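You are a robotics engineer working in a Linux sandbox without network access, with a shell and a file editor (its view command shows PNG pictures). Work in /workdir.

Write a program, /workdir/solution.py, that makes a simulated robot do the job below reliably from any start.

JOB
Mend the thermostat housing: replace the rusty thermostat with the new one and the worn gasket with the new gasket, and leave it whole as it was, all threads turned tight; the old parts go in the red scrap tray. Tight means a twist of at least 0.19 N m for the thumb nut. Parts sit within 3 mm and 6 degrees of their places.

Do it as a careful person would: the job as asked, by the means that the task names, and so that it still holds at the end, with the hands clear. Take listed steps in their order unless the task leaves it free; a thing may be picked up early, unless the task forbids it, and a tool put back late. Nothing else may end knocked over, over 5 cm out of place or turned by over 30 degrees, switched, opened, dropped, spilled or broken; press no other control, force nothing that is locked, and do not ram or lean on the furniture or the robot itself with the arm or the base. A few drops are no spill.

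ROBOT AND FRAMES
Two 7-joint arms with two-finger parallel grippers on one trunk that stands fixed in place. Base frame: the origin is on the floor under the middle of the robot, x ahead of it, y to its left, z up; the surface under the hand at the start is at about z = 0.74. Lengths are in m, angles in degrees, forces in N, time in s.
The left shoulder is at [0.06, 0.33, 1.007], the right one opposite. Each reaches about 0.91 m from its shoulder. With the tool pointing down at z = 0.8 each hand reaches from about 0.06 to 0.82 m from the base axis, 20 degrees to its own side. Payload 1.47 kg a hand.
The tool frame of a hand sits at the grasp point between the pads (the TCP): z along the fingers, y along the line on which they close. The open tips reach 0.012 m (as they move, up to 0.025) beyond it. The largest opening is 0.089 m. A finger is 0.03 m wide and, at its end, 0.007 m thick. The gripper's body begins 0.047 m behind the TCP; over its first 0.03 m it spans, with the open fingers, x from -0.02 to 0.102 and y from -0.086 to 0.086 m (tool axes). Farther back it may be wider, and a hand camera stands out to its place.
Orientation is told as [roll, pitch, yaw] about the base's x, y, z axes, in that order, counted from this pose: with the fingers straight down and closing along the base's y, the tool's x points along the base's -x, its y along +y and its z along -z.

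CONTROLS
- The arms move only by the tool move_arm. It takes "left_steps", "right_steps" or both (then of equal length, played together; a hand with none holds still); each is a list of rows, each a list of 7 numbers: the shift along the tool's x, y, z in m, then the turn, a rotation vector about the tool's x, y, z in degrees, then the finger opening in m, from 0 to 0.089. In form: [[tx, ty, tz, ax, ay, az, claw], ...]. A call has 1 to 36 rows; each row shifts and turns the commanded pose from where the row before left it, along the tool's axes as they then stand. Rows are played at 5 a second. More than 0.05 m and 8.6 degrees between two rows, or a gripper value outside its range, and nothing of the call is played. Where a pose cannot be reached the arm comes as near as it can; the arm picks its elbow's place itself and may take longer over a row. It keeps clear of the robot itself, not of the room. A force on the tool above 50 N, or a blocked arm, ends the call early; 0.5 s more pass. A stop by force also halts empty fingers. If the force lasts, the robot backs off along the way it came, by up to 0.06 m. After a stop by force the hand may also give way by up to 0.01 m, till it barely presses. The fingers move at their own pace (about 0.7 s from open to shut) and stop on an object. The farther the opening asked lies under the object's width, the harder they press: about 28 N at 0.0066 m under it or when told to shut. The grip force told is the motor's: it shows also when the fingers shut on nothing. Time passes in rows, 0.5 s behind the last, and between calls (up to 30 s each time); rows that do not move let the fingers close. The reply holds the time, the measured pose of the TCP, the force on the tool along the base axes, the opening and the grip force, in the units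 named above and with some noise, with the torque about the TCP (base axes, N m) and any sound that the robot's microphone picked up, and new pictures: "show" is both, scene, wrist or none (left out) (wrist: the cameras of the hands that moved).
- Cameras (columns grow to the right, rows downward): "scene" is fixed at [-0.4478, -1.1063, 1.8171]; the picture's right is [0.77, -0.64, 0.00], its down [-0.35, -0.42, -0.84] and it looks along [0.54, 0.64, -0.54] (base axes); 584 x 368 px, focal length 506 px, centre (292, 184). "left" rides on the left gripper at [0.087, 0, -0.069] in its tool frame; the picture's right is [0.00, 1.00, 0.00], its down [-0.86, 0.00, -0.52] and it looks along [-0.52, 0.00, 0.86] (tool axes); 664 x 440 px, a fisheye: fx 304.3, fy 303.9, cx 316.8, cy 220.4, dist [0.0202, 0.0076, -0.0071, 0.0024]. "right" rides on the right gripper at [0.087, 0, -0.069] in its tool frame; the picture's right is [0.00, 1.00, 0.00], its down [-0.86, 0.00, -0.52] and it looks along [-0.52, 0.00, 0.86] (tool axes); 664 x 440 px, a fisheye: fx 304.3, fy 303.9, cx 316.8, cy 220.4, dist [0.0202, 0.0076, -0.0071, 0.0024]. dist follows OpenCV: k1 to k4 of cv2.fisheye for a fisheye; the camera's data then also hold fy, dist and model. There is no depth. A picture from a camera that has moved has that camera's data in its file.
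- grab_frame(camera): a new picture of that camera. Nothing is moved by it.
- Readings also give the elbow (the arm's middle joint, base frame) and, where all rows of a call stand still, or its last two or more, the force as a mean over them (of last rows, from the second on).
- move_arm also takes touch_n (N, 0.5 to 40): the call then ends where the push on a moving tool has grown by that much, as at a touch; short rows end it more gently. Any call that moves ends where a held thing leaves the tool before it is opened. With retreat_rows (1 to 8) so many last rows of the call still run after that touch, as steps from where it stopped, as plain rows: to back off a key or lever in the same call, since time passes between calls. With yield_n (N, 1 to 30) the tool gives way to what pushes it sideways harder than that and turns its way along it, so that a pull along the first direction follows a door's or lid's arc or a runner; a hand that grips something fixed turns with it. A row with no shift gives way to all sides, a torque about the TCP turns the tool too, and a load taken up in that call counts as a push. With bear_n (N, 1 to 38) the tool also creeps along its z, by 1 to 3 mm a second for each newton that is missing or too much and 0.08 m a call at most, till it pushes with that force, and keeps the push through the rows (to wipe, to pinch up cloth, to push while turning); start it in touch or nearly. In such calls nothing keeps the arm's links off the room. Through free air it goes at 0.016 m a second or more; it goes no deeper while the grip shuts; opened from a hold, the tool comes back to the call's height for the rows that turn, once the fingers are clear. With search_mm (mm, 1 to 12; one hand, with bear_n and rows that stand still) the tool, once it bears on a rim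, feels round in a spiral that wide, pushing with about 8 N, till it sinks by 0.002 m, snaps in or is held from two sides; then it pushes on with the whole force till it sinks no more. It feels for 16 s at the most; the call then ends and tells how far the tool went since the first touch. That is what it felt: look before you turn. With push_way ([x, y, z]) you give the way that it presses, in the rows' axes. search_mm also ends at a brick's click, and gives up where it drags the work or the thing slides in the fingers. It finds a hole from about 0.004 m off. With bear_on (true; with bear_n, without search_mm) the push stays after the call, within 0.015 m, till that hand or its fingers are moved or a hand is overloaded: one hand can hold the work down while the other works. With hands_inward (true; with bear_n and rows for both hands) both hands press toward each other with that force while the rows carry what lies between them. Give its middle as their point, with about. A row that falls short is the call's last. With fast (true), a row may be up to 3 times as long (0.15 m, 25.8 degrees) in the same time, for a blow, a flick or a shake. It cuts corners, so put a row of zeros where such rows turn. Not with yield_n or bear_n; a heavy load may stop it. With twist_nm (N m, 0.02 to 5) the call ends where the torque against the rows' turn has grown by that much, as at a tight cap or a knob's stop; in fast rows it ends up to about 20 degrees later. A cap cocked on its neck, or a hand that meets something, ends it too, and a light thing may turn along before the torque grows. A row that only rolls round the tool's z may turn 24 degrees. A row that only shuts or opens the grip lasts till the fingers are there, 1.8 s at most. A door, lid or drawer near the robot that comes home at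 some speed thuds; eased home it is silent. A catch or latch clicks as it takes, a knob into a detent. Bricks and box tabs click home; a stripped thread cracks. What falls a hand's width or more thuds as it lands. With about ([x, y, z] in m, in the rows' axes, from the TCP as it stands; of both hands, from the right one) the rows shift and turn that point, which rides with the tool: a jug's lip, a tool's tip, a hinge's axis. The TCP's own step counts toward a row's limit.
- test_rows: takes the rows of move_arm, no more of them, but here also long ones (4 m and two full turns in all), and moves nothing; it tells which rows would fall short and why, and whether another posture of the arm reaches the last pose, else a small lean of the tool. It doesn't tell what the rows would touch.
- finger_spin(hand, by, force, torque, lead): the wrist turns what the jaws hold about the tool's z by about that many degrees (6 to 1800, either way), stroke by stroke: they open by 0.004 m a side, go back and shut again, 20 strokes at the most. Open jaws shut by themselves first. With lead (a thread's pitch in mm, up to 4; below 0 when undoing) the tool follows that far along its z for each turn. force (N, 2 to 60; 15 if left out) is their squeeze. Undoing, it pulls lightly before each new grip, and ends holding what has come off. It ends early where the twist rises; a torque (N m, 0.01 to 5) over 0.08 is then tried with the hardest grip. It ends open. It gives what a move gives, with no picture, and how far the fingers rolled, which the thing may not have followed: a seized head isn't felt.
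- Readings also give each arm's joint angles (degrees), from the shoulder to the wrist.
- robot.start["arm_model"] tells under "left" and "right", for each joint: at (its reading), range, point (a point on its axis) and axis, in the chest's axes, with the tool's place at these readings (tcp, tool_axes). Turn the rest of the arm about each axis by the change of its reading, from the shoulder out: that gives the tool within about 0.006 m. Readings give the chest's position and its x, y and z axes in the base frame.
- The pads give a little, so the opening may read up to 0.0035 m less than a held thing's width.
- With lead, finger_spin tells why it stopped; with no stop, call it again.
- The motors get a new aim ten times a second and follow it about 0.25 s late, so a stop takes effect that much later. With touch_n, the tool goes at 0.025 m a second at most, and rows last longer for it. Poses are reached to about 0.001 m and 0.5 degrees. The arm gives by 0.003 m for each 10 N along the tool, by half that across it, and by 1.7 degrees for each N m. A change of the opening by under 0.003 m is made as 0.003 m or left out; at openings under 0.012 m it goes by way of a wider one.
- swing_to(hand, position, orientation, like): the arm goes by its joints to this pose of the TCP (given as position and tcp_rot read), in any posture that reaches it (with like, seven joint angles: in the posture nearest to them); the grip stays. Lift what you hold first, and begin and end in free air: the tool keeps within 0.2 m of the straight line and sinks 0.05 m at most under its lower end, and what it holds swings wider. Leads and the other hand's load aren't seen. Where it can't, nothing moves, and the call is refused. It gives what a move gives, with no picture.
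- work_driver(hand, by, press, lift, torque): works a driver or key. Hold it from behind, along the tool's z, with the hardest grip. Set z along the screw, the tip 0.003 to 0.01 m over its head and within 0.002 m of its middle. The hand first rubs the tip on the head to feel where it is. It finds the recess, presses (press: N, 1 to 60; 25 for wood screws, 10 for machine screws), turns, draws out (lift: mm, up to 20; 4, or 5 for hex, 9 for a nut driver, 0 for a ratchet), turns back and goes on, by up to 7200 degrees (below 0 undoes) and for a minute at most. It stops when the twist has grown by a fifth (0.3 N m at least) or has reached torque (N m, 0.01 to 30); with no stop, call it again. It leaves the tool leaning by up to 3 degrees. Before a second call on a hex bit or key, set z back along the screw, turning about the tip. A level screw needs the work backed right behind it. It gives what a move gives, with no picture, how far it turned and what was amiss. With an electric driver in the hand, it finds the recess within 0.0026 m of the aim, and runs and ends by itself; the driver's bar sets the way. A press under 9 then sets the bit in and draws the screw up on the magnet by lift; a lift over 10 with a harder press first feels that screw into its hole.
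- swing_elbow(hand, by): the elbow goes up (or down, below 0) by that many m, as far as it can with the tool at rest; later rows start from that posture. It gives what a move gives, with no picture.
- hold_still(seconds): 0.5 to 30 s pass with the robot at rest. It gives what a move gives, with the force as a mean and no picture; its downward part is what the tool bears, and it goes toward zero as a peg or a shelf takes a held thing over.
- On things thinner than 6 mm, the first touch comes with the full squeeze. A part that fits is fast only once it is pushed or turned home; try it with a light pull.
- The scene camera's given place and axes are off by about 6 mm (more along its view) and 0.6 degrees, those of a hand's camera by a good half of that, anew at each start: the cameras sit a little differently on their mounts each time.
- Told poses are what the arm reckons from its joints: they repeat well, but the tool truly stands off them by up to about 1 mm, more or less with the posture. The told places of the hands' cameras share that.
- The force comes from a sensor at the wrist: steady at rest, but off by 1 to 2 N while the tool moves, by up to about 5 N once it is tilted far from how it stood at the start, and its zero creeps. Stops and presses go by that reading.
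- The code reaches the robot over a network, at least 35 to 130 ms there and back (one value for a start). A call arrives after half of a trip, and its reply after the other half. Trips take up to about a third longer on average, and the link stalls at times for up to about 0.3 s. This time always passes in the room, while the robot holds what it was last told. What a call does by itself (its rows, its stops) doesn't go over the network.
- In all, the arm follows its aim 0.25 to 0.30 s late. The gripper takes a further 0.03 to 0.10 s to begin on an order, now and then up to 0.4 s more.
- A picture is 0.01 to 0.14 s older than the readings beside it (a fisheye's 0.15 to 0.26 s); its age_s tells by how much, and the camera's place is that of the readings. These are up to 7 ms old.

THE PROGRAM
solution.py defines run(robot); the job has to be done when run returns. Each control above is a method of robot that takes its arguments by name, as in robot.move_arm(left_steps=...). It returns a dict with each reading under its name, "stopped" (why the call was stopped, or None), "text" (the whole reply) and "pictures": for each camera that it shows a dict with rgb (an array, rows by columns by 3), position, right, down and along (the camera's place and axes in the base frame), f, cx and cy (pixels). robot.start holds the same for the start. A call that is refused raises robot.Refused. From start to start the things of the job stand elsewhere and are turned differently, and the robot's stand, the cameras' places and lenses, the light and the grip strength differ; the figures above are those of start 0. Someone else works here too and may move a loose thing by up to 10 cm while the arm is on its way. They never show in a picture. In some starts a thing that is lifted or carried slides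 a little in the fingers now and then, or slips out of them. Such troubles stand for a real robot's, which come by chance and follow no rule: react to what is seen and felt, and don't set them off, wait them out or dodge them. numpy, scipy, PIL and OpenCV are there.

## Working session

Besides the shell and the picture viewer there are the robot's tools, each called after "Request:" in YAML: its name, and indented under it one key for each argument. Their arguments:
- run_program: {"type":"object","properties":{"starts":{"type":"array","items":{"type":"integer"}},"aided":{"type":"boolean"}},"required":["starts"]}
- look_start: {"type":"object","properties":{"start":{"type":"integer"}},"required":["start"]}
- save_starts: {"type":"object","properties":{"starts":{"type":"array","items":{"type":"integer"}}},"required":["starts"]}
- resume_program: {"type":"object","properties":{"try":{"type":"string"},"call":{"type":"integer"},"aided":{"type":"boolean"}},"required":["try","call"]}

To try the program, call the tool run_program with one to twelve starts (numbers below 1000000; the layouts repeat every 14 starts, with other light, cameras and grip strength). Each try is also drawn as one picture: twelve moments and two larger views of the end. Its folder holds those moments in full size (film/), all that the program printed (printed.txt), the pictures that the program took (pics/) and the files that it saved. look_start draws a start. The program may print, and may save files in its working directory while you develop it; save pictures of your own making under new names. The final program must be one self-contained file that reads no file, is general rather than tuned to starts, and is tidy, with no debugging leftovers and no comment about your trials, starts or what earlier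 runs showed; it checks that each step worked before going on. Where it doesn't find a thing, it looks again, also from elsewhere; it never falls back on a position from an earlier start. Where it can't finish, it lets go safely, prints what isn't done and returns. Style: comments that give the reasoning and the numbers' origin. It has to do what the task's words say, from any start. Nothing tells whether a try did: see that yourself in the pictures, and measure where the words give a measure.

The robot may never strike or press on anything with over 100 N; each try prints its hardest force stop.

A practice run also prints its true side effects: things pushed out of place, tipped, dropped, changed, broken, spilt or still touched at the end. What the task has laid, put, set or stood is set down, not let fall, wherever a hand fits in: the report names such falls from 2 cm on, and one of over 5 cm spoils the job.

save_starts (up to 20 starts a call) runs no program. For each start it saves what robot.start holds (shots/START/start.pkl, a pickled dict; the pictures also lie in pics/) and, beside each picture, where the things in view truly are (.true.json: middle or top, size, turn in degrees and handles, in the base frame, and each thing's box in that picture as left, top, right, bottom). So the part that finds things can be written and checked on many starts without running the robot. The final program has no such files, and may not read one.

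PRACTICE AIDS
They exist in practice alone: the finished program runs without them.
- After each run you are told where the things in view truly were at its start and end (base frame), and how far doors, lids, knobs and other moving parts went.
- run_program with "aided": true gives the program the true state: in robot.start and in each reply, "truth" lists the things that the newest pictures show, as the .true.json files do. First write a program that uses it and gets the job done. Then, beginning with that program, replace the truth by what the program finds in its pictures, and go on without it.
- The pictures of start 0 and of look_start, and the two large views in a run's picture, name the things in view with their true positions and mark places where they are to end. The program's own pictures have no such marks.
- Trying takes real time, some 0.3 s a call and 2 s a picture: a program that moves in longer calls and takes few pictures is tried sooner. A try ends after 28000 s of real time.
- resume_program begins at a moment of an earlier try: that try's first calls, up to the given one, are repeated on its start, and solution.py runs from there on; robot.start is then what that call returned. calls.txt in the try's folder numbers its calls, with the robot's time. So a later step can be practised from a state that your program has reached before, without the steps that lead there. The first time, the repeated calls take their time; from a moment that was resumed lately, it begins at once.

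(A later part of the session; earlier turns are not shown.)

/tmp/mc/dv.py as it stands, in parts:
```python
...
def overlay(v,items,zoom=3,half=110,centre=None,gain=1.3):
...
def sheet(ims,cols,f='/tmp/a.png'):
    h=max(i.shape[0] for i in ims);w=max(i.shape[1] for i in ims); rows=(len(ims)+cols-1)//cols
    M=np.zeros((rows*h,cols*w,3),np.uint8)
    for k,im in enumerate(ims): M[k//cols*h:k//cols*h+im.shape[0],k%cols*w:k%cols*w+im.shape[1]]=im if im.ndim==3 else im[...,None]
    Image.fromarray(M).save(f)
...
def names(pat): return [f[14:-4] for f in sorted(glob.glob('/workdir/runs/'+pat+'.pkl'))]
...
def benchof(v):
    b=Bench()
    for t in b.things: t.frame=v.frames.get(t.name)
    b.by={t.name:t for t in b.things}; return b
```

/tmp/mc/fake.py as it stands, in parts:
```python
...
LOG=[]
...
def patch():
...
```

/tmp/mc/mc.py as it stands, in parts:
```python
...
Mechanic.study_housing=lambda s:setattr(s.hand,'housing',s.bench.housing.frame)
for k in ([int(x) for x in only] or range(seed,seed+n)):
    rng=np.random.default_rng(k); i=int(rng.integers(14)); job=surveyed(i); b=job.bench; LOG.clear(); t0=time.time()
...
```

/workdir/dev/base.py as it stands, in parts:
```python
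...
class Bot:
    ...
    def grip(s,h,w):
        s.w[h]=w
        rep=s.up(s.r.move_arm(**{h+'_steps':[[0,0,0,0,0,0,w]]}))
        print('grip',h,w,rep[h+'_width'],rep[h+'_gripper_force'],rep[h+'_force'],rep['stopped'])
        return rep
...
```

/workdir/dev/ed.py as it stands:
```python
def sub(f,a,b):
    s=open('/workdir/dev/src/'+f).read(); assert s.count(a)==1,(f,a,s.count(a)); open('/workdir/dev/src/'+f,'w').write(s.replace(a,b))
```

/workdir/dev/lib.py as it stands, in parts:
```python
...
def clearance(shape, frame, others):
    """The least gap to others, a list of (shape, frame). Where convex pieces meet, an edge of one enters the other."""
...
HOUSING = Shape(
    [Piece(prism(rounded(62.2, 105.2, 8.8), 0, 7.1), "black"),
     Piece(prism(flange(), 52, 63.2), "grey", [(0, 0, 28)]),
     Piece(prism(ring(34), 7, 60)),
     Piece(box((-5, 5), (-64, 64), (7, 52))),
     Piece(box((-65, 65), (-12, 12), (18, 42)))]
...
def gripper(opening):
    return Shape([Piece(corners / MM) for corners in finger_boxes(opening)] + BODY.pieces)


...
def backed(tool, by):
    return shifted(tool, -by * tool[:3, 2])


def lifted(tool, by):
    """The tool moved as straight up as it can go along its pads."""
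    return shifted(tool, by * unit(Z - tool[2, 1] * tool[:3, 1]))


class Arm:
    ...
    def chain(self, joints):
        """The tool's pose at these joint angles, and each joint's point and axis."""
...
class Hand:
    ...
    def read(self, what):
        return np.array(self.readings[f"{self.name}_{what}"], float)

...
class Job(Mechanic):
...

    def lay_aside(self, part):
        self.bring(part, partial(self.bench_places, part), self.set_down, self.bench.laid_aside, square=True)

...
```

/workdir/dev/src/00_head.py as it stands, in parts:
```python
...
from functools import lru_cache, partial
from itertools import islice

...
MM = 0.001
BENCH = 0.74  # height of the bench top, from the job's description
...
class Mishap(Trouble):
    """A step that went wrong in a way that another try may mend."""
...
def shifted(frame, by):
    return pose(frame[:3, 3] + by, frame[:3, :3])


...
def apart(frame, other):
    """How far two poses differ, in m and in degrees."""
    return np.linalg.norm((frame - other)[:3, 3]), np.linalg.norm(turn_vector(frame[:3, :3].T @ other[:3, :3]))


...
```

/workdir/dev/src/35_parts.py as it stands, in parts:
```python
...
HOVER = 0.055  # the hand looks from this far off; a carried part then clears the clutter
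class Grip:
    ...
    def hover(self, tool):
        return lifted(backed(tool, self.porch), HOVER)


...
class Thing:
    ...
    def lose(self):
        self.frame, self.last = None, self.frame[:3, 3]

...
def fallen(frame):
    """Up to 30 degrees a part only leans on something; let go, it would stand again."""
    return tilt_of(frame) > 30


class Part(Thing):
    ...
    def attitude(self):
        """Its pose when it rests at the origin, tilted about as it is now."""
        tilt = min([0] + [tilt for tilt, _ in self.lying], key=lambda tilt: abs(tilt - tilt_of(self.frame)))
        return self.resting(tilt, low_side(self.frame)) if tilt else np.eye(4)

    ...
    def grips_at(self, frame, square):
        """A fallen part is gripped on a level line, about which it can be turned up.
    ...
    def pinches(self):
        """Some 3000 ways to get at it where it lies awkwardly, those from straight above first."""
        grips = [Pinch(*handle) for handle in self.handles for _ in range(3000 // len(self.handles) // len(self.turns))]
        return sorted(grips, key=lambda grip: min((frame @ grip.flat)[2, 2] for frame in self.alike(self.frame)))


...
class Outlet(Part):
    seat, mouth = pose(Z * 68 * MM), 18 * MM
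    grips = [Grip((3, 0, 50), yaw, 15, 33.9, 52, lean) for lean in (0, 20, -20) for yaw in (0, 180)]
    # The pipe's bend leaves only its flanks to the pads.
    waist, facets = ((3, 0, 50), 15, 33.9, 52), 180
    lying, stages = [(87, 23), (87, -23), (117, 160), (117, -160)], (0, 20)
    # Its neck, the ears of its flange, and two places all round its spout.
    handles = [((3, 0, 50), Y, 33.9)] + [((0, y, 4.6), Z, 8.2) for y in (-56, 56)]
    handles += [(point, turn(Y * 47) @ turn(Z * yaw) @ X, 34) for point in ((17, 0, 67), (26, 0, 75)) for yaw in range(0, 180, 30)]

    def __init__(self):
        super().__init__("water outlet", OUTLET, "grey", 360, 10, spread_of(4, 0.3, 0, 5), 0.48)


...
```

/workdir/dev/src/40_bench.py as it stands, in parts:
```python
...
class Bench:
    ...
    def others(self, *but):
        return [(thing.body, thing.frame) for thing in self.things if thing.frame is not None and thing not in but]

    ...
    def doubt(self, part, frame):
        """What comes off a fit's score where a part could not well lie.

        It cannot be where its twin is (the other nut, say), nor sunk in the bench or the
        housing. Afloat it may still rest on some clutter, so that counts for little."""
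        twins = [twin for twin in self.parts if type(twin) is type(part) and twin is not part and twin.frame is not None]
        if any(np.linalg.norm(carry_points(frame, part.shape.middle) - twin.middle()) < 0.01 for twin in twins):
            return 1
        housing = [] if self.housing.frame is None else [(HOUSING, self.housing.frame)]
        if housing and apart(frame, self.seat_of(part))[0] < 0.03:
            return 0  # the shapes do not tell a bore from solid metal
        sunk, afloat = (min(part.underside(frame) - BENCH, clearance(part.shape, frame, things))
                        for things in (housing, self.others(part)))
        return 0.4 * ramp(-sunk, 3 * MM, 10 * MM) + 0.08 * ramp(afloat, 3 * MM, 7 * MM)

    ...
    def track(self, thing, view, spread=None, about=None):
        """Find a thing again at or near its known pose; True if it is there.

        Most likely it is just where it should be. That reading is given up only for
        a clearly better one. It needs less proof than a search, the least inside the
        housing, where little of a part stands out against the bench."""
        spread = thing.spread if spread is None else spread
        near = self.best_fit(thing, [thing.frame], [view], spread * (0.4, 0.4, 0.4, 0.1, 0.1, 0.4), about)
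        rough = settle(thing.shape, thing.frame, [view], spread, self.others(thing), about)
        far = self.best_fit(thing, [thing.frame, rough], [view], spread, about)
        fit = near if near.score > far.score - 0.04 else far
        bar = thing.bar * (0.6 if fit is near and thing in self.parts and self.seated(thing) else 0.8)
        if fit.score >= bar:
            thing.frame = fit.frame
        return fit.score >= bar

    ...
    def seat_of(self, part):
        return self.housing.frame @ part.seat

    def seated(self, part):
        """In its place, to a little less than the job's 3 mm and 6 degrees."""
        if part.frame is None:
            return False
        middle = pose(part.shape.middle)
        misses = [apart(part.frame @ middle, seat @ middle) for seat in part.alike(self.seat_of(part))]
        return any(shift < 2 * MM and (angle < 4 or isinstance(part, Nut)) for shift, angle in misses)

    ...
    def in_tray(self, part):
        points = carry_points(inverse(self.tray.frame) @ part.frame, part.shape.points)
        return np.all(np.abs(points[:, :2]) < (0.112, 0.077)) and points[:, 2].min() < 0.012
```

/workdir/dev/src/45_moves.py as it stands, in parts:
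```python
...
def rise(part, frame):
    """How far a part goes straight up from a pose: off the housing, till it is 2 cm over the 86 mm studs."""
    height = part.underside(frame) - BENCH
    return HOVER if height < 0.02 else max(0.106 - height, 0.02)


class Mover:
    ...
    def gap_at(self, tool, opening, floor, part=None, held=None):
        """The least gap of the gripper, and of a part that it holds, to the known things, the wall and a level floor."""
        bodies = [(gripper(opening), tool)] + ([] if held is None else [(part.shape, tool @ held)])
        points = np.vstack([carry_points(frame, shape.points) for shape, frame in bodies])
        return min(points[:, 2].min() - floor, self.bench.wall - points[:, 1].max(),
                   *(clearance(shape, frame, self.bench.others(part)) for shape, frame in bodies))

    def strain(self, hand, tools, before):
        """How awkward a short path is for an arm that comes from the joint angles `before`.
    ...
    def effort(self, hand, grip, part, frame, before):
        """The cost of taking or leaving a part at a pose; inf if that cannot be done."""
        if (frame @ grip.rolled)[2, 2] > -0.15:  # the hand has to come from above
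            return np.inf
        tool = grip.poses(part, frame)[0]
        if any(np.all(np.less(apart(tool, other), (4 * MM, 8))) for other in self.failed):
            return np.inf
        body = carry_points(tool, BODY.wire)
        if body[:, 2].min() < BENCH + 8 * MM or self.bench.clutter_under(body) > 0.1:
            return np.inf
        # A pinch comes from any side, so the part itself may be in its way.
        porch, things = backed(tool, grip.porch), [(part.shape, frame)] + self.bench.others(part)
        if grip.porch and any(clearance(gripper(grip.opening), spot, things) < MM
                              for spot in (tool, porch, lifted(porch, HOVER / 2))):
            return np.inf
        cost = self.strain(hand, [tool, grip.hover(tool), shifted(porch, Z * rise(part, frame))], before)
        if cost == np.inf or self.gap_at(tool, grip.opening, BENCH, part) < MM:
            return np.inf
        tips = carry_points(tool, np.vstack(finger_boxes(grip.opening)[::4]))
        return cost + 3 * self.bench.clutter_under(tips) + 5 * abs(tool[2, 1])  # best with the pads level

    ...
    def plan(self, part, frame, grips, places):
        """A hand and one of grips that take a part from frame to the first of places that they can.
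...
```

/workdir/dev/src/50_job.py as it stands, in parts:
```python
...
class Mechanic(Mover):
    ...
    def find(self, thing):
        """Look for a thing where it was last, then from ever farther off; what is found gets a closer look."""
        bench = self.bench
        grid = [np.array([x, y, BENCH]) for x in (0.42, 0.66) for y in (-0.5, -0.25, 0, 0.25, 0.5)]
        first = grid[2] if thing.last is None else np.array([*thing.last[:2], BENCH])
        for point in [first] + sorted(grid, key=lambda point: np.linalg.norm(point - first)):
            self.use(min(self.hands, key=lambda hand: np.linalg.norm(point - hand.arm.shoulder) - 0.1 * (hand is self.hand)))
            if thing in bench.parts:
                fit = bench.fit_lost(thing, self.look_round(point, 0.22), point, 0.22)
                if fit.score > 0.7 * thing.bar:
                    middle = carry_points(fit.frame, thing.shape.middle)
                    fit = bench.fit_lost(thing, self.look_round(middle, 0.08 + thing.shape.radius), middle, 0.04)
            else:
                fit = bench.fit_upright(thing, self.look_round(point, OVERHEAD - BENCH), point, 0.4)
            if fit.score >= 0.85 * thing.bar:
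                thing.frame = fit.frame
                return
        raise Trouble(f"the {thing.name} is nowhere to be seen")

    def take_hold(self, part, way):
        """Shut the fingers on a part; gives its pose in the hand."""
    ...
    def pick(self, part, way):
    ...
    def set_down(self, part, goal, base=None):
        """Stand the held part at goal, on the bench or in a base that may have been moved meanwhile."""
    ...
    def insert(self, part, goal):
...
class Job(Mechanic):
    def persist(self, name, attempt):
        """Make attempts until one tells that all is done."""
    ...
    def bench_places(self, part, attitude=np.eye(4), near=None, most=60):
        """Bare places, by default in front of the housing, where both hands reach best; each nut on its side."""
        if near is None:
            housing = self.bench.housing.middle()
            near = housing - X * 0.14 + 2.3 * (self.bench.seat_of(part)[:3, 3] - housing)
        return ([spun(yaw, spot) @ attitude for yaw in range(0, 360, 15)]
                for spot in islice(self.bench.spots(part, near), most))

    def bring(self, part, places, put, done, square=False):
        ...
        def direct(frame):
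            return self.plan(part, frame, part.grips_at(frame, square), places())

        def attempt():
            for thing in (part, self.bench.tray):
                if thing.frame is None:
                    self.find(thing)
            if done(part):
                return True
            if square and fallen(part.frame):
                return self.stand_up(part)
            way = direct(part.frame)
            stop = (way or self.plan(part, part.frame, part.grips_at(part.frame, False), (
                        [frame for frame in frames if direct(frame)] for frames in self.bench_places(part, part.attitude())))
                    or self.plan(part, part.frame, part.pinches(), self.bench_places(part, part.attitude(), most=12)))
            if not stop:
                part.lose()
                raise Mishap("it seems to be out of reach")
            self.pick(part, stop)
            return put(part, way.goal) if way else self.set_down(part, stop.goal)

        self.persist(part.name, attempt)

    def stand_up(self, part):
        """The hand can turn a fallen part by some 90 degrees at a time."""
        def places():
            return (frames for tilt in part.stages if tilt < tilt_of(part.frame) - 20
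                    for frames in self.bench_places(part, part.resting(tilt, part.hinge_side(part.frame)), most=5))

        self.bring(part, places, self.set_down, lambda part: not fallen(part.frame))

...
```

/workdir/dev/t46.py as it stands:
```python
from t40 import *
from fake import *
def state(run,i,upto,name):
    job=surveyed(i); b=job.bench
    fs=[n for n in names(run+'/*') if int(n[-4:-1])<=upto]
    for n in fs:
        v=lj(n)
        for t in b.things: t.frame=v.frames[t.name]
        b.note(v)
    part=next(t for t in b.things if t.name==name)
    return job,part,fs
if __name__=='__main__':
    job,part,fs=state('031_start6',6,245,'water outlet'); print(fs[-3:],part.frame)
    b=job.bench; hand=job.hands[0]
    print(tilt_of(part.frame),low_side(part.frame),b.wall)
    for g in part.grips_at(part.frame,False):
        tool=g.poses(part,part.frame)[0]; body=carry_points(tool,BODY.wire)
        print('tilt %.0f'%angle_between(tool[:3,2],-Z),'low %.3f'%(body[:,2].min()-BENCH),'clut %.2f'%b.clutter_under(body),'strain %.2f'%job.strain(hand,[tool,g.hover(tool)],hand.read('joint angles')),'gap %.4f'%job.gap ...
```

```bash
cd /workdir/dev; cat > t47.py <<'E'
from t46 import *
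fs=[n for n in names('031_start0/*') if 230<int(n[-4:-1])<256]; print(fs)
ims=[]
for n in fs[-6:]:
    v=lj(n); b=benchof(v); ims.append(overlay(v,[(t.shape,t.frame) for t in b.things if t.frame is not None and t.name in('water outlet','housing','worn gasket')],zoom=1,half=260,centre=(320,220)))
sheet(ims,3)
E
python3 t47.py; grep -E "^  24[0-9] " ../runs/031_start0/log.txt | cut -c1-220
```

```text
['031_start0/232l', '031_start0/234l', '031_start0/236l', '031_start0/240l', '031_start0/249l', '031_start0/251l', '031_start0/253l', '031_start0/255l']
  240  535.7 l 1r d[0. 0. 0.] a[0. 0. 0.] show=wrist -> [490.4 177.  839.5] rot[ 1.3 36.8 81.1] w22.4 F[-0.2 -0.3  0.8] m0.8 T0.01 J7 -127 
  241  536.9 l 2r d[-0.1 -0.2 -0.4] a[-0.3  1.  -0. ]  -> [490.7 177.2 839.6] rot[ 1.3 37.9 80.7] w22.4 F[-0.1 -0.4  1. ] T0.01 J7 -128 
  242  537.9 l 2r d[-0.   0.4 -0.1] a[-0.1  0.  -0.1]  -> [489.6 178.  839.4] rot[ 1.4 37.9 80.7] w22.4 F[ 0.1 -0.3  0.9] T0.00 J7 -128 
  243  538.9 l 2r d[ 0.4 -0.5 -0. ] a[ 0.   0.  -0.1]  -> [489.9 177.6 839.6] rot[ 1.7 38.3 81.4] w22.4 F[-0.1 -0.4  0.8] T0.01 J7 -128 
  244  539.9 l 2r d[ 0.1 -0.2 -0. ] a[-0.1 -0.2  0.2]  -> [490.4 177.3 840.3] rot[ 1.9 37.6 81. ] w22.4 F[ 0.  -0.2  1. ] T0.00 J7 -128 
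  245  541.6 l 9r d[-27.6  -0.1  35.6] a[0. 0. 0.] touch_n=5 -> [490.4 177.7 824.6] rot[ 1.6 37.8 80.9] w22.4 F[-0.1 -0.1  1. ] T0.01 J7 -130 STOP stopped in row 6 (left hand): the force on the tool changed by as much as
  246  544.4 l 11r d[ 33.7   0.  -43.5] a[0. 0. 0.] touch_n=8 -> [490.9 177.  880.5] rot[ 1.6 37.7 80.9] w22.4 F[-0.1 -0.6  0.6] T0.01 J7 -124 
  247  545.8 l 1r d[0. 0. 0.] a[0. 0. 0.]  -> [491.1 177.  880.5] rot[ 1.6 37.7 80.9] w88.9 F[ 0.  -0.5  1. ] m1.0 T0.00 J7 -124 
  248  547.4 l swing_to  -> [537.5 161.9 959.7] rot[-0.1  0.2 70.6] w88.9 F[-0.4 -0.3  0.4] T-0.01 J7 -90 
  249  548.2 l 1r d[0. 0. 0.] a[0. 0. 0.] show=wrist -> [537.6 162.3 959.9] rot[-0.1  0.1 70.6] w88.9 F[-0.2 -0.7  0.4] m0.3 T0.00 J7 -90 
```

View /tmp/a.png

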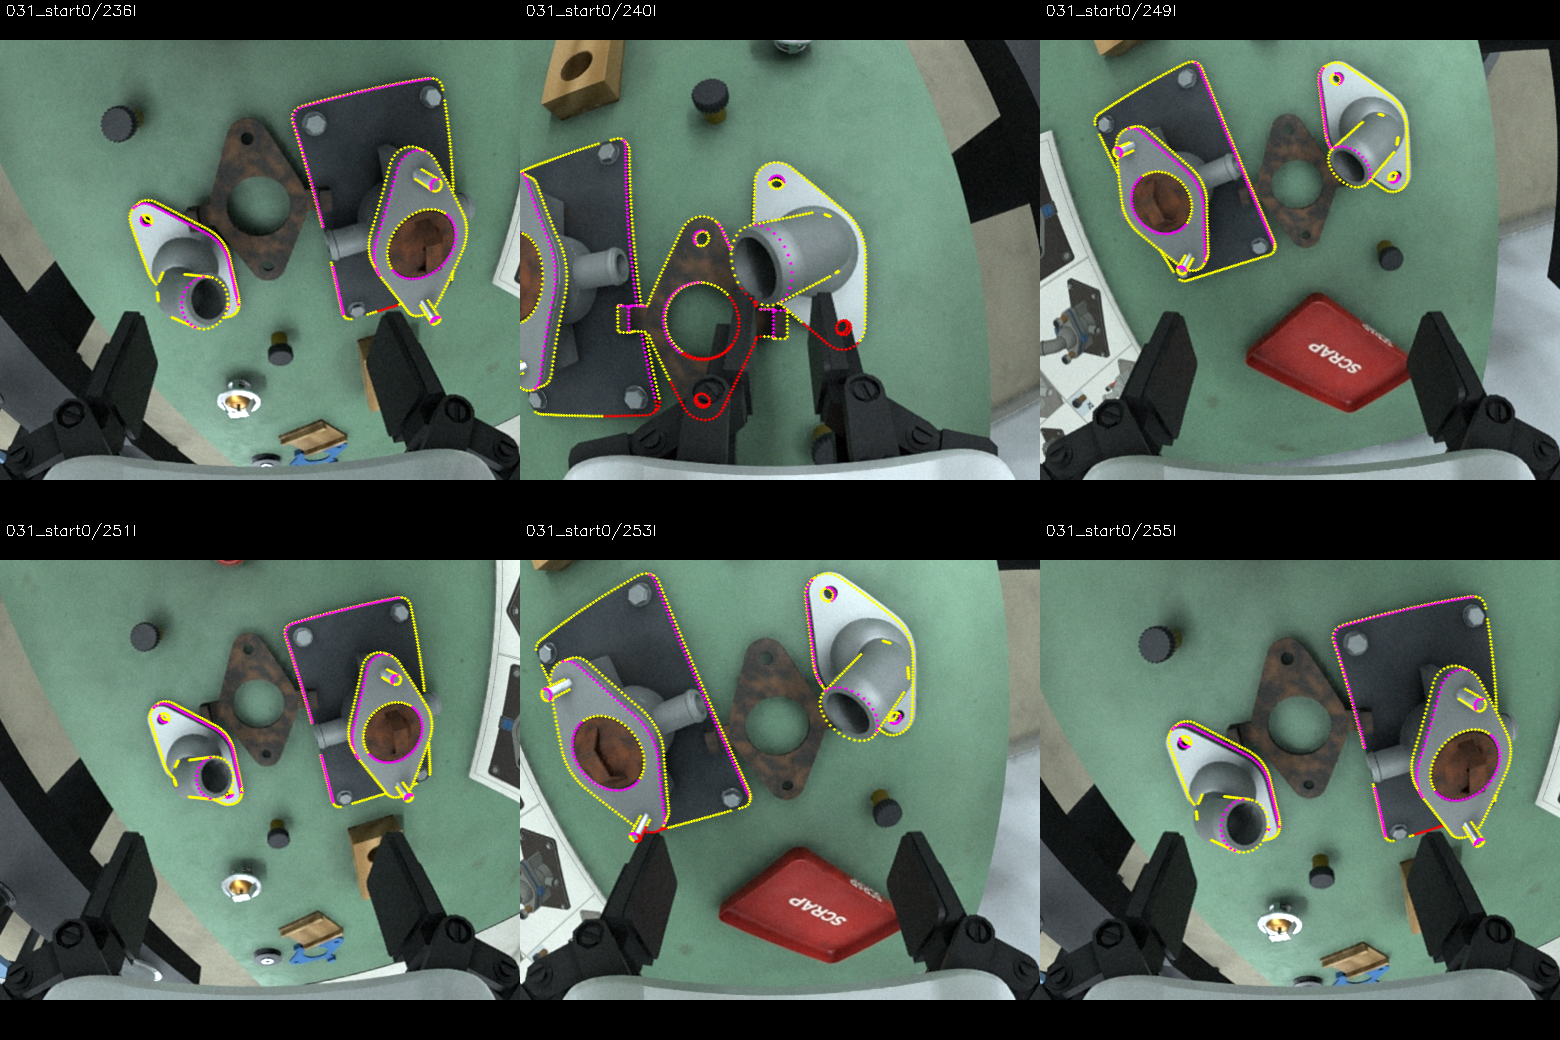

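```bash
cd /workdir/dev; rm -rf src_bak3; cp -r src src_bak3; python3 fake.py 1 0 1 2 3 4 5 6 > /tmp/f_a0.txt & cd /workdir/dev; python3 fake.py 1 7 8 9 10 11 12 13 > /tmp/f_b0.txt; wait
cat > /tmp/e.py <<'E'
import sys; sys.path.insert(0,'/workdir/dev')
from ed import sub
sub('35_parts.py',"(117, 160), (117, -160)], (0, 20)","(117, 160), (117, -160)], (0, 20, 35)")
sub('40_bench.py','''        a clearly better one. It needs less proof than a search, the least inside the
        housing, where little of a part stands out against the bench."""''','''        a clearly better one. It needs less proof than a search, the least for a part in
        the housing or on its head, of which little stands out against the bench."""''')
sub('40_bench.py',"        bar = thing.bar * (0.6 if fit is near and thing in self.parts and self.seated(thing) else 0.8)",
"""        faint = fit is near and thing in self.parts and (self.seated(thing) or fallen(thing.frame))
        bar = thing.bar * (0.6 if faint else 0.8)""")
sub('40_bench.py','''        It cannot be where its twin is (the other nut, say), nor sunk in the bench or the
        housing. Afloat it may still rest on some clutter, so that counts for little."""''','''        It cannot be where its twin is (the other nut, say), nor sunk in the bench, the housing
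        or the leaflet. Afloat it may still rest on some clutter, so that counts for little."""''')
sub('40_bench.py','''        housing = [] if self.housing.frame is None else [(HOUSING, self.housing.frame)]
        if housing and apart(frame, self.seat_of(part))[0] < 0.03:
''','''        if self.housing.frame is not None and apart(frame, self.seat_of(part))[0] < 0.03:
''')
sub('40_bench.py',"for things in (housing, self.others(part)))","for things in (self.others(self.tray, *self.parts), self.others(part)))")
sub('50_job.py','''            if fit.score >= 0.85 * thing.bar:
                thing.frame = fit.frame
                return
''','''            thing.frame = fit.frame
            if fit.score >= thing.bar * (0.7 if thing in bench.parts and bench.seated(thing) else 0.85):
                return
            thing.frame = None
''')
sub('45_moves.py',"np.less(apart(tool, other), (4 * MM, 8))","np.less(apart(tool, other), (0.01, 18))")
sub('45_moves.py','''        # A pinch comes from any side, so the part itself may be in its way.
        porch, things = backed(tool, grip.porch), [(part.shape, frame)] + self.bench.others(part)
        if grip.porch and any(clearance(gripper(grip.opening), spot, things) < MM
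                              for spot in (tool, porch, lifted(porch, HOVER / 2))):
            return np.inf
        cost = self.strain(hand, [tool, grip.hover(tool), shifted(porch, Z * rise(part, frame))], before)
        if cost == np.inf or self.gap_at(tool, grip.opening, BENCH, part) < MM:
            return np.inf
''','''        porch, fingers = backed(tool, grip.porch), gripper(grip.opening)
        path = [tool, porch, lifted(porch, HOVER / 3), lifted(porch, HOVER * 2 / 3)]
        # A pinch comes from any side, so the part itself may be in its way.
        if grip.porch and any(clearance(fingers, spot, [(part.shape, frame)]) < MM for spot in path):
            return np.inf
        cost = self.strain(hand, [tool, grip.hover(tool), shifted(porch, Z * rise(part, frame))], before)
        if cost == np.inf or any(self.gap_at(spot, grip.opening, BENCH, part) < MM for spot in path):
            return np.inf
''')
sub('50_job.py','''        def attempt():
            for thing in (part, self.bench.tray):
                if thing.frame is None:
                    self.find(thing)
            if done(part):
                return True
            if square and fallen(part.frame):
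                return self.stand_up(part)
            way = direct(part.frame)
            stop = (way or self.plan(part, part.frame, part.grips_at(part.frame, False), (
                        [frame for frame in frames if direct(frame)] for frames in self.bench_places(part, part.attitude())))
                    or self.plan(part, part.frame, part.pinches(), self.bench_places(part, part.attitude(), most=12)))
            if not stop:
                part.lose()
                raise Mishap("it seems to be out of reach")
            self.pick(part, stop)
            return put(part, way.goal) if way else self.set_down(part, stop.goal)

        self.persist(part.name, attempt)
''','''        def detour():
            spots = list(self.bench_places(part, part.attitude()))
            good = ([frame for frame in frames if direct(frame)] for frames in spots)
            return (self.plan(part, part.frame, part.grips_at(part.frame, False), good)
                    or self.plan(part, part.frame, part.pinches(), chain(islice(good, 6), spots[:12])))

        def attempt():
            for thing in (part, self.bench.tray):
                if thing.frame is None:
                    self.find(thing)
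            if done(part):
                return True
            if square and fallen(part.frame):
                return self.stand_up(part)
            way = direct(part.frame)
            stop = way or detour()
            if not stop:
                return self.make_room(part)
            self.pick(part, stop)
            return put(part, way.goal) if way else self.set_down(part, stop.goal)

        self.persist(part.name, attempt)

    def make_room(self, part):
        """No grip gets at a part: move the nearest loose one away from it, and start afresh."""
        bench, place = self.bench, part.frame
        self.failed = []
        loose = [other for other in bench.parts if other is not part and other.frame is not None
                 and apart(other.frame, place)[0] < 0.14 and not bench.seated(other) and not bench.in_tray(other)]
        for other in sorted(loose, key=lambda other: apart(other.frame, place)[0]):
            way = self.plan(other, other.frame, other.grips_at(other.frame, False), (
                frames for frames in self.bench_places(other, other.attitude()) if apart(frames[0], place)[0] > 0.16))
            if way:
                self.pick(other, way)
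                return self.set_down(other, way.goal)
        part.lose()
        raise Mishap("it seems to be out of reach")
''')
sub('00_head.py',"from itertools import islice","from itertools import chain, islice")
E
python3 /tmp/e.py; ./build.sh;  python3 fake.py 1 0 1 2 3 4 5 6 > /tmp/f_a1.txt & cd /workdir/dev; python3 fake.py 1 7 8 9 10 11 12 13 > /tmp/f_b1.txt; wait; diff /tmp/f_a0.txt /tmp/f_a1.txt; diff /tmp/f_b0.txt /tmp/f_b1.txt
```

```text
1c1
< start 0 ok 9.7s swings 43
---
> start 0 ok 13.1s swings 43
12c12
< start 1 ok 9.9s swings 41
---
> start 1 ok 13.5s swings 41
23c23
< start 2 ok 10.0s swings 43
---
> start 2 ok 12.8s swings 43
34c34
< start 3 ok 9.7s swings 43
---
> start 3 ok 13.6s swings 43
45c45
< start 4 ok 9.1s swings 42
---
> start 4 ok 12.2s swings 42
56c56
< start 5 ok 9.2s swings 41
---
> start 5 ok 13.5s swings 41
67c67
< start 6 ok 9.3s swings 50
---
> start 6 ok 12.6s swings 50
1c1
< start 7 ok 11.4s swings 46
---
> start 7 ok 14.9s swings 46
13c13
< start 8 ok 10.5s swings 43
---
> start 8 ok 14.0s swings 43
24c24
< start 9 ok 10.0s swings 40
---
> start 9 ok 13.4s swings 40
35c35
< start 10 ok 11.6s swings 47
---
> start 10 ok 15.0s swings 47
48c48
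< start 11 ok 9.9s swings 39
---
> start 11 ok 13.9s swings 39
59c59
< start 12 ok 10.0s swings 49
---
> start 12 ok 13.6s swings 49
71c71
< start 13 ok 8.9s swings 41
---
> start 13 ok 12.4s swings 41
```

```bash
cd /workdir/dev; cat > t48.py <<'E'
from t46 import *
import io,contextlib
C={'a':('031_start0',0,240,'worn gasket','scrap'),'b':('031_start6',6,178,'water outlet','lay_aside'),'c':('031_start6',6,245,'water outlet','lay_aside'),'d':('031_start7',7,186,'right thumb nut','lay_aside')}
jobs={}
for k in sys.argv[1:]:
    run,i,upto,name,act=C[k]; job,part,fs=state(run,i,upto,name); jobs[k]=job,part,act; print(k,fs[-1],part.frame is not None)
src=open('mc.py').read(); rng=np.random.default_rng(0)
exec(src[src.index('patch()'):src.index('for k in (')])
for i,(job,part,act) in jobs.items():
    LOG.clear(); t0=time.time()
    try: getattr(job,act)(part); r='ok'
    except Exception as e: r='FAIL '+(repr(e) if isinstance(e,Trouble) else traceback.format_exc())
    print(i,r,'%.0fs'%(time.time()-t0)); print('\n'.join(l for l in LOG if 'swing' not in l),flush=True)
E
(python3 t48.py a b > /tmp/o1.txt 2>&1 & python3 t48.py c d > /tmp/o2.txt 2>&1; wait); cat /tmp/o1.txt /tmp/o2.txt
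```

```text
a 031_start0/240l True
b 031_start6/177l True
a ok 11s
  grip w34 porch 0.00 lean 20 -> 20
 pick water outlet right from [0.46 0.13 0.74] tilt 0 to [ 0.81 -0.16  0.74] tilt 0
  grip w18 porch 0.00 lean 1 -> 0
 pick worn gasket left from [0.538 0.162 0.749] tilt 1 to [0.58  0.391 0.744] tilt 0
b ok 19s
  grip w34 porch 0.03 lean 5 -> 7
 pick water outlet left from [0.542 0.301 0.778] tilt 114 to [0.503 0.49  0.778] tilt 117
  grip w34 porch 0.00 lean 18 -> 18
 pick water outlet left from [0.502 0.49  0.778] tilt 117 to [0.509 0.481 0.778] tilt 117
  grip w34 porch 0.00 lean 28 -> 62
 pick water outlet left from [0.509 0.481 0.778] tilt 117 to [0.482 0.439 0.761] tilt 35
  grip w34 porch 0.00 lean 37 -> 57
 pick water outlet left from [0.493 0.418 0.78 ] tilt 87 to [0.471 0.456 0.74 ] tilt 0
c 031_start6/243l True
d 031_start7/184l True
c ok 17s
  grip w34 porch 0.00 lean 26 -> 25
 pick water outlet left from [0.471 0.505 0.778] tilt 114 to [0.484 0.178 0.778] tilt 117
  grip w34 porch 0.00 lean 44 -> 57
 pick water outlet right from [0.484 0.179 0.778] tilt 117 to [0.449 0.171 0.753] tilt 20
d ok 2s
  grip w26 porch 0.00 lean 33 -> 49
 pick right thumb nut left from [ 0.584 -0.031  0.75 ] tilt 79 to [0.5  0.14 0.74] tilt 0
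```

```bash
cd /workdir/dev; python3 -m pyflakes lib.py 2>&1 | head; awk 'length>120{print FILENAME":"FNR": "length": "$0}' src/*.py; python3 - <<'E'
import ast,re
s=open('lib.py').read(); t=ast.parse(s)
for n in ast.walk(t):
    if isinstance(n,(ast.FunctionDef,ast.ClassDef)) and not n.name.startswith('__'):
        if len(re.findall(r'\b'+n.name+r'\b',s))<2: print('unused',n.name)
for n in t.body:
    if isinstance(n,ast.Assign):
        for x in ast.walk(n.targets[0]):
            if isinstance(x,ast.Name) and len(re.findall(r'\b'+x.id+r'\b',s))<2: print('unused',x.id)
E
```

```text
python3.13: No module named pyflakes
src/15_models.py:34: 122:                   Piece(prism(np.vstack([ring(14), [(x, y) for x in (-15.7, 15.7) for y in (-5, 5)]]), 3.3, 26.4), metal),
src/20_view.py:63: 121:         cv2.circle(clear, (round(self.picture["cx"]), round(self.picture["cy"])), round(1.08 * self.picture["f"]), 1, -1)
src/35_parts.py:23: 128:         self.flat, self.rolled = (pose((point - axes @ (aside, 0, depth)) * MM, axes) for axes in (flat, flat @ turn(X * roll)))
src/35_parts.py:149: 131:     handles += [(point, turn(Y * 47) @ turn(Z * yaw) @ X, 34) for point in ((17, 0, 67), (26, 0, 75)) for yaw in range(0, 180, 30)]
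src/35_parts.py:181: 127:     grips += [Grip((0, 0, 27.8), yaw, 12, 53.8, 70, lean) for lean in (35, -35, 48, -48, 58, -58) for yaw in range(0, 180, 20)]
src/40_bench.py:25: 122:         self.parts = [*self.nuts, self.outlet, self.old_gasket, self.new_gasket, self.old_thermostat, self.new_thermostat]
src/40_bench.py:81: 121:         twins = [twin for twin in self.parts if type(twin) is type(part) and twin is not part and twin.frame is not None]
src/45_moves.py:29: 121:         """The least gap of the gripper, and of a part that it holds, to the known things, the wall and a level floor."""
src/50_job.py:47: 125:             self.use(min(self.hands, key=lambda hand: np.linalg.norm(point - hand.arm.shoulder) - 0.1 * (hand is self.hand)))
src/50_job.py:245: 124:             hand.play(hand.rows_to(tool) + [(*step[:3, 3], *turn_vector(step[:3, :3]))] * 29 + [(0, 0, -1.5 * MM, 0, 0, 0)])
unused run
```

```bash
cd /workdir/runs; for r in 031_start{2,3,4,6,7,8,10,11,12} 030_start1; do echo $r; grep -E "twist_nm=0.(3|21)" $r/log.txt | sed -E 's/d\[[^]]*\] //; s/-> \[[^]]*\] rot\[[^]]*\]//' | cut -c1-150; done | head -60; grep -h TEXT 03*/log.txt | sed -E 's/[0-9.]+/N/g' | sort | uniq -c | sort -rn | head
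```

```text
031_start2
  474 1105.6 l 16r a[ 0.  0. 64.] twist_nm=0.3  w25.5 F[-0.6 -0.1 -0.4] T-0.27 J7 138 STOP stopped in row 3 (left hand): the torque grew by the amount
  529 1210.0 l 16r a[ 0.  0. 64.] twist_nm=0.3  w25.8 F[-1.5 -0.2 -0.4] T-0.23 J7 148 STOP stopped in row 2 (left hand): the torque grew by the amount
  546 1231.9 l 16r a[ 0.  0. 64.] twist_nm=0.3  w25.8 F[-0.2 -0.4 -0.4] T-0.21 J7 155 STOP stopped in row 2 (left hand): the torque grew by the amount
  560 1253.3 l 16r a[ 0.  0. 64.] twist_nm=0.3  w25.5 F[-1.3  0.1  0.4] T-0.27 J7 154 STOP stopped in row 3 (left hand): the torque grew by the amount
031_start3
  354  711.7 l 16r a[ 0.  0. 64.] twist_nm=0.3  w25.9 F[-0.2  0.8  0.2] T-0.16 J7 123 STOP stopped in row 7 (left hand): the torque grew by the amount
  409  819.8 l 16r a[ 0.  0. 64.] twist_nm=0.3  w25.7 F[ 1.4 -0.5 -0.1] T-0.22 J7 142 STOP stopped in row 3 (left hand): the torque grew by the amount
  426  842.6 l 16r a[ 0.  0. 64.] twist_nm=0.3  w25.7 F[ 0.7 -0.6 -0.3] T-0.22 J7 151 STOP stopped in row 3 (left hand): the torque grew by the amount
  443  865.4 l 16r a[ 0.  0. 64.] twist_nm=0.3  w25.9 F[ 1.3  0.  -0.1] T-0.16 J7 155 STOP stopped in row 3 (left hand): the torque grew by the amount
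031_start4
  460 1091.1 l 16r a[ 0.  0. 64.] twist_nm=0.3  w25.5 F[-0.6  0.1  0.5] T-0.17 J7 128 STOP stopped in row 6 (left hand): the torque grew by the amount
  517 1209.7 l 16r a[ 0.  0. 64.] twist_nm=0.3  w25.5 F[-1.5  0.5  0.8] T-0.17 J7 125 STOP stopped in row 7 (left hand): the torque grew by the amount
  534 1233.3 l 16r a[ 0.  0. 64.] twist_nm=0.3  w25.5 F[-1.   0.3  0.8] T-0.13 J7 146 STOP stopped in row 4 (left hand): the torque grew by the amount
  551 1257.8 l 16r a[ 0.  0. 64.] twist_nm=0.3  w25.5 F[-0.6  0.2  0.3] T-0.17 J7 144 STOP stopped in row 5 (left hand): the torque grew by the amount
031_start6
  687 1835.5 l 16r a[ 0.  0. 64.] twist_nm=0.3  w25.6 F[-1.5  0.4  0.1] T-0.21 J7 115 STOP stopped in row 9 (left hand): the torque grew by the amount
  742 1948.4 l 16r a[ 0.  0. 64.] twist_nm=0.3  w25.6 F[-0.5  1.2  0.1] T-0.14 J7 118 STOP stopped in row 8 (left hand): the torque grew by the amount
  756 1969.8 l 16r a[ 0.  0. 64.] twist_nm=0.3  w25.6 F[-1.3  0.1  0.1] T-0.21 J7 152 STOP stopped in row 3 (left hand): the torque grew by the amount
  773 1992.1 l 16r a[ 0.  0. 64.] twist_nm=0.3  w25.6 F[-1.5  0.3  0.2] T-0.24 J7 155 STOP stopped in row 3 (left hand): the torque grew by the amount
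031_start7
  637 1363.5 l 16r a[ 0.  0. 64.] twist_nm=0.3  w25.5 F[-0.5 -1.1 -0.6] T-0.16 J7 114 STOP stopped in row 9 (left hand): the torque grew by the amount
  695 1480.0 l 16r a[ 0.  0. 64.] twist_nm=0.3  w25.5 F[0.  0.1 0.2] T-0.17 J7 125 STOP stopped in row 5 (left hand): the torque grew by the amount as
  710 1499.4 l 16r a[ 0.  0. 64.] twist_nm=0.3  w25.5 F[ 0.1 -1.3 -0.3] T-0.19 J7 151 STOP stopped in row 3 (left hand): the torque grew by the amount
  724 1519.6 l 16r a[ 0.  0. 64.] twist_nm=0.3  w25.5 F[-1.2 -0.9 -0.3] T-0.14 J7 142 STOP stopped in row 5 (left hand): the torque grew by the amount
031_start8
  416  872.0 l 16r a[ 0.  0. 64.] twist_nm=0.3  w25.5 F[ 0.3 -0.1 -0.4] T-0.25 J7 144 STOP stopped in row 3 (left hand): the torque grew by the amount
  470  979.7 l 16r a[ 0.  0. 64.] twist_nm=0.3  w26.0 F[-0.3  0.7 -0.5] T-0.24 J7 130 STOP stopped in row 5 (left hand): the torque grew by the amount
  487 1002.7 l 16r a[ 0.  0. 64.] twist_nm=0.3  w25.5 F[-0.1  0.3 -0.5] T-0.25 J7 142 STOP stopped in row 5 (left hand): the torque grew by the amount
  504 1024.9 l 16r a[ 0.  0. 64.] twist_nm=0.3  w25.5 F[ 0.1  0.6 -0.5] T-0.30 J7 152 STOP stopped in row 3 (left hand): the torque grew by the amount
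031_start10
  400  855.3 l 16r a[ 0.  0. 64.] twist_nm=0.3  w25.5 F[0.  0.8 0.3] T-0.25 J7 134 STOP stopped in row 3 (left hand): the torque grew by the amount as
  452  958.7 l 16r a[ 0.  0. 64.] twist_nm=0.3  w25.9 F[-0.4  0.9  0.2] T-0.20 J7 137 STOP stopped in row 4 (left hand): the torque grew by the amount
  469  980.4 l 16r a[ 0.  0. 64.] twist_nm=0.3  w25.5 F[-0.4  0.9  0.3] T-0.20 J7 151 STOP stopped in row 3 (left hand): the torque grew by the amount
  486 1002.8 l 16r a[ 0.  0. 64.] twist_nm=0.3  w25.9 F[0.3 0.4 0. ] T-0.22 J7 155 STOP stopped in row 2 (left hand): the torque grew by the amount as
031_start11
  490 1127.6 l 16r a[ 0.  0. 64.] twist_nm=0.3  w25.6 F[-0.2  0.6  0.6] T-0.14 J7 126 STOP stopped in row 6 (left hand): the torque grew by the amount
  546 1239.5 l 16r a[ 0.  0. 64.] twist_nm=0.3  w25.6 F[0.4 0.  0.5] T0.00 J7 127 STOP stopped in row 6 (left hand): the torque grew by the amount ask
  560 1261.6 l 16r a[ 0.  0. 64.] twist_nm=0.3  w25.6 F[0.1 0.5 0.7] T-0.15 J7 145 STOP stopped in row 4 (left hand): the torque grew by the amount as
  577 1291.4 l 16r a[ 0.  0. 64.] twist_nm=0.3  w26.0 F[0.  0.4 0.7] T0.10 J7 98 
  581 1296.6 l 16r a[ 0.  0. 64.] twist_nm=0.21  w25.6 F[ 2.2 -0.1  0.4] T-0.18 J7 151 STOP stopped in row 3 (left hand): the torque grew by the amoun
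031_start12
  539 1184.4 l 16r a[ 0.  0. 64.] twist_nm=0.3  w25.9 F[ 0.4 -0.8  1.1] T-0.17 J7 142 STOP stopped in row 3 (left hand): the torque grew by the amount
  596 1301.1 l 16r a[ 0.  0. 64.] twist_nm=0.3  w25.6 F[-1.2 -1.9  1.9] T-0.17 J7 125 STOP stopped in row 6 (left hand): the torque grew by the amount
  613 1324.3 l 16r a[ 0.  0. 64.] twist_nm=0.3  w25.6 F[0.9 1.  1.5] T-0.15 J7 144 STOP stopped in row 4 (left hand): the torque grew by the amount as
  630 1348.4 l 16r a[ 0.  0. 64.] twist_nm=0.3  w25.6 F[1.3 0.8 1.9] T-0.23 J7 148 STOP stopped in row 3 (left hand): the torque grew by the amount as
030_start1
  423  902.0 r 16r a[ 0.  0. 64.] twist_nm=0.3  w25.6 F[-1.  -0.8 -0.2] T-0.15 J7 -122 STOP stopped in row 7 (right hand): the torque grew by the amou
  479 1013.8 r 16r a[ 0.  0. 64.] twist_nm=0.3  w26.0 F[-0.8 -1.4 -0.1] T0.22 J7 -86 
  483 1018.5 r 16r a[ 0.  0. 64.] twist_nm=0.21  w26.0 F[-0.4 -1.7 -0.4] T-0.16 J7 -154 STOP stopped in row 2 (right hand): the torque grew by the amo
  498 1039.9 r 16r a[ 0.  0. 64.] twist_nm=0.3  w25.6 F[ 0.2 -1.1 -0.7] T-0.18 J7 -138 STOP stopped in row 5 (right hand): the torque grew by the amou
  512 1064.9 r 16r a[ 0.  0. 64.] twist_nm=0.3  w26.0 F[-0.3 -0.3 -0.9] T0.12 J7 -94 
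  516 1069.4 r 16r a[ 0.  0. 64.] twist_nm=0.21  w25.6 F[-0.1 -0.5 -0.7] T-0.25 J7 -153 STOP stopped in row 2 (right hand): the torque grew by the amo
     13       TEXT heard: thud
```

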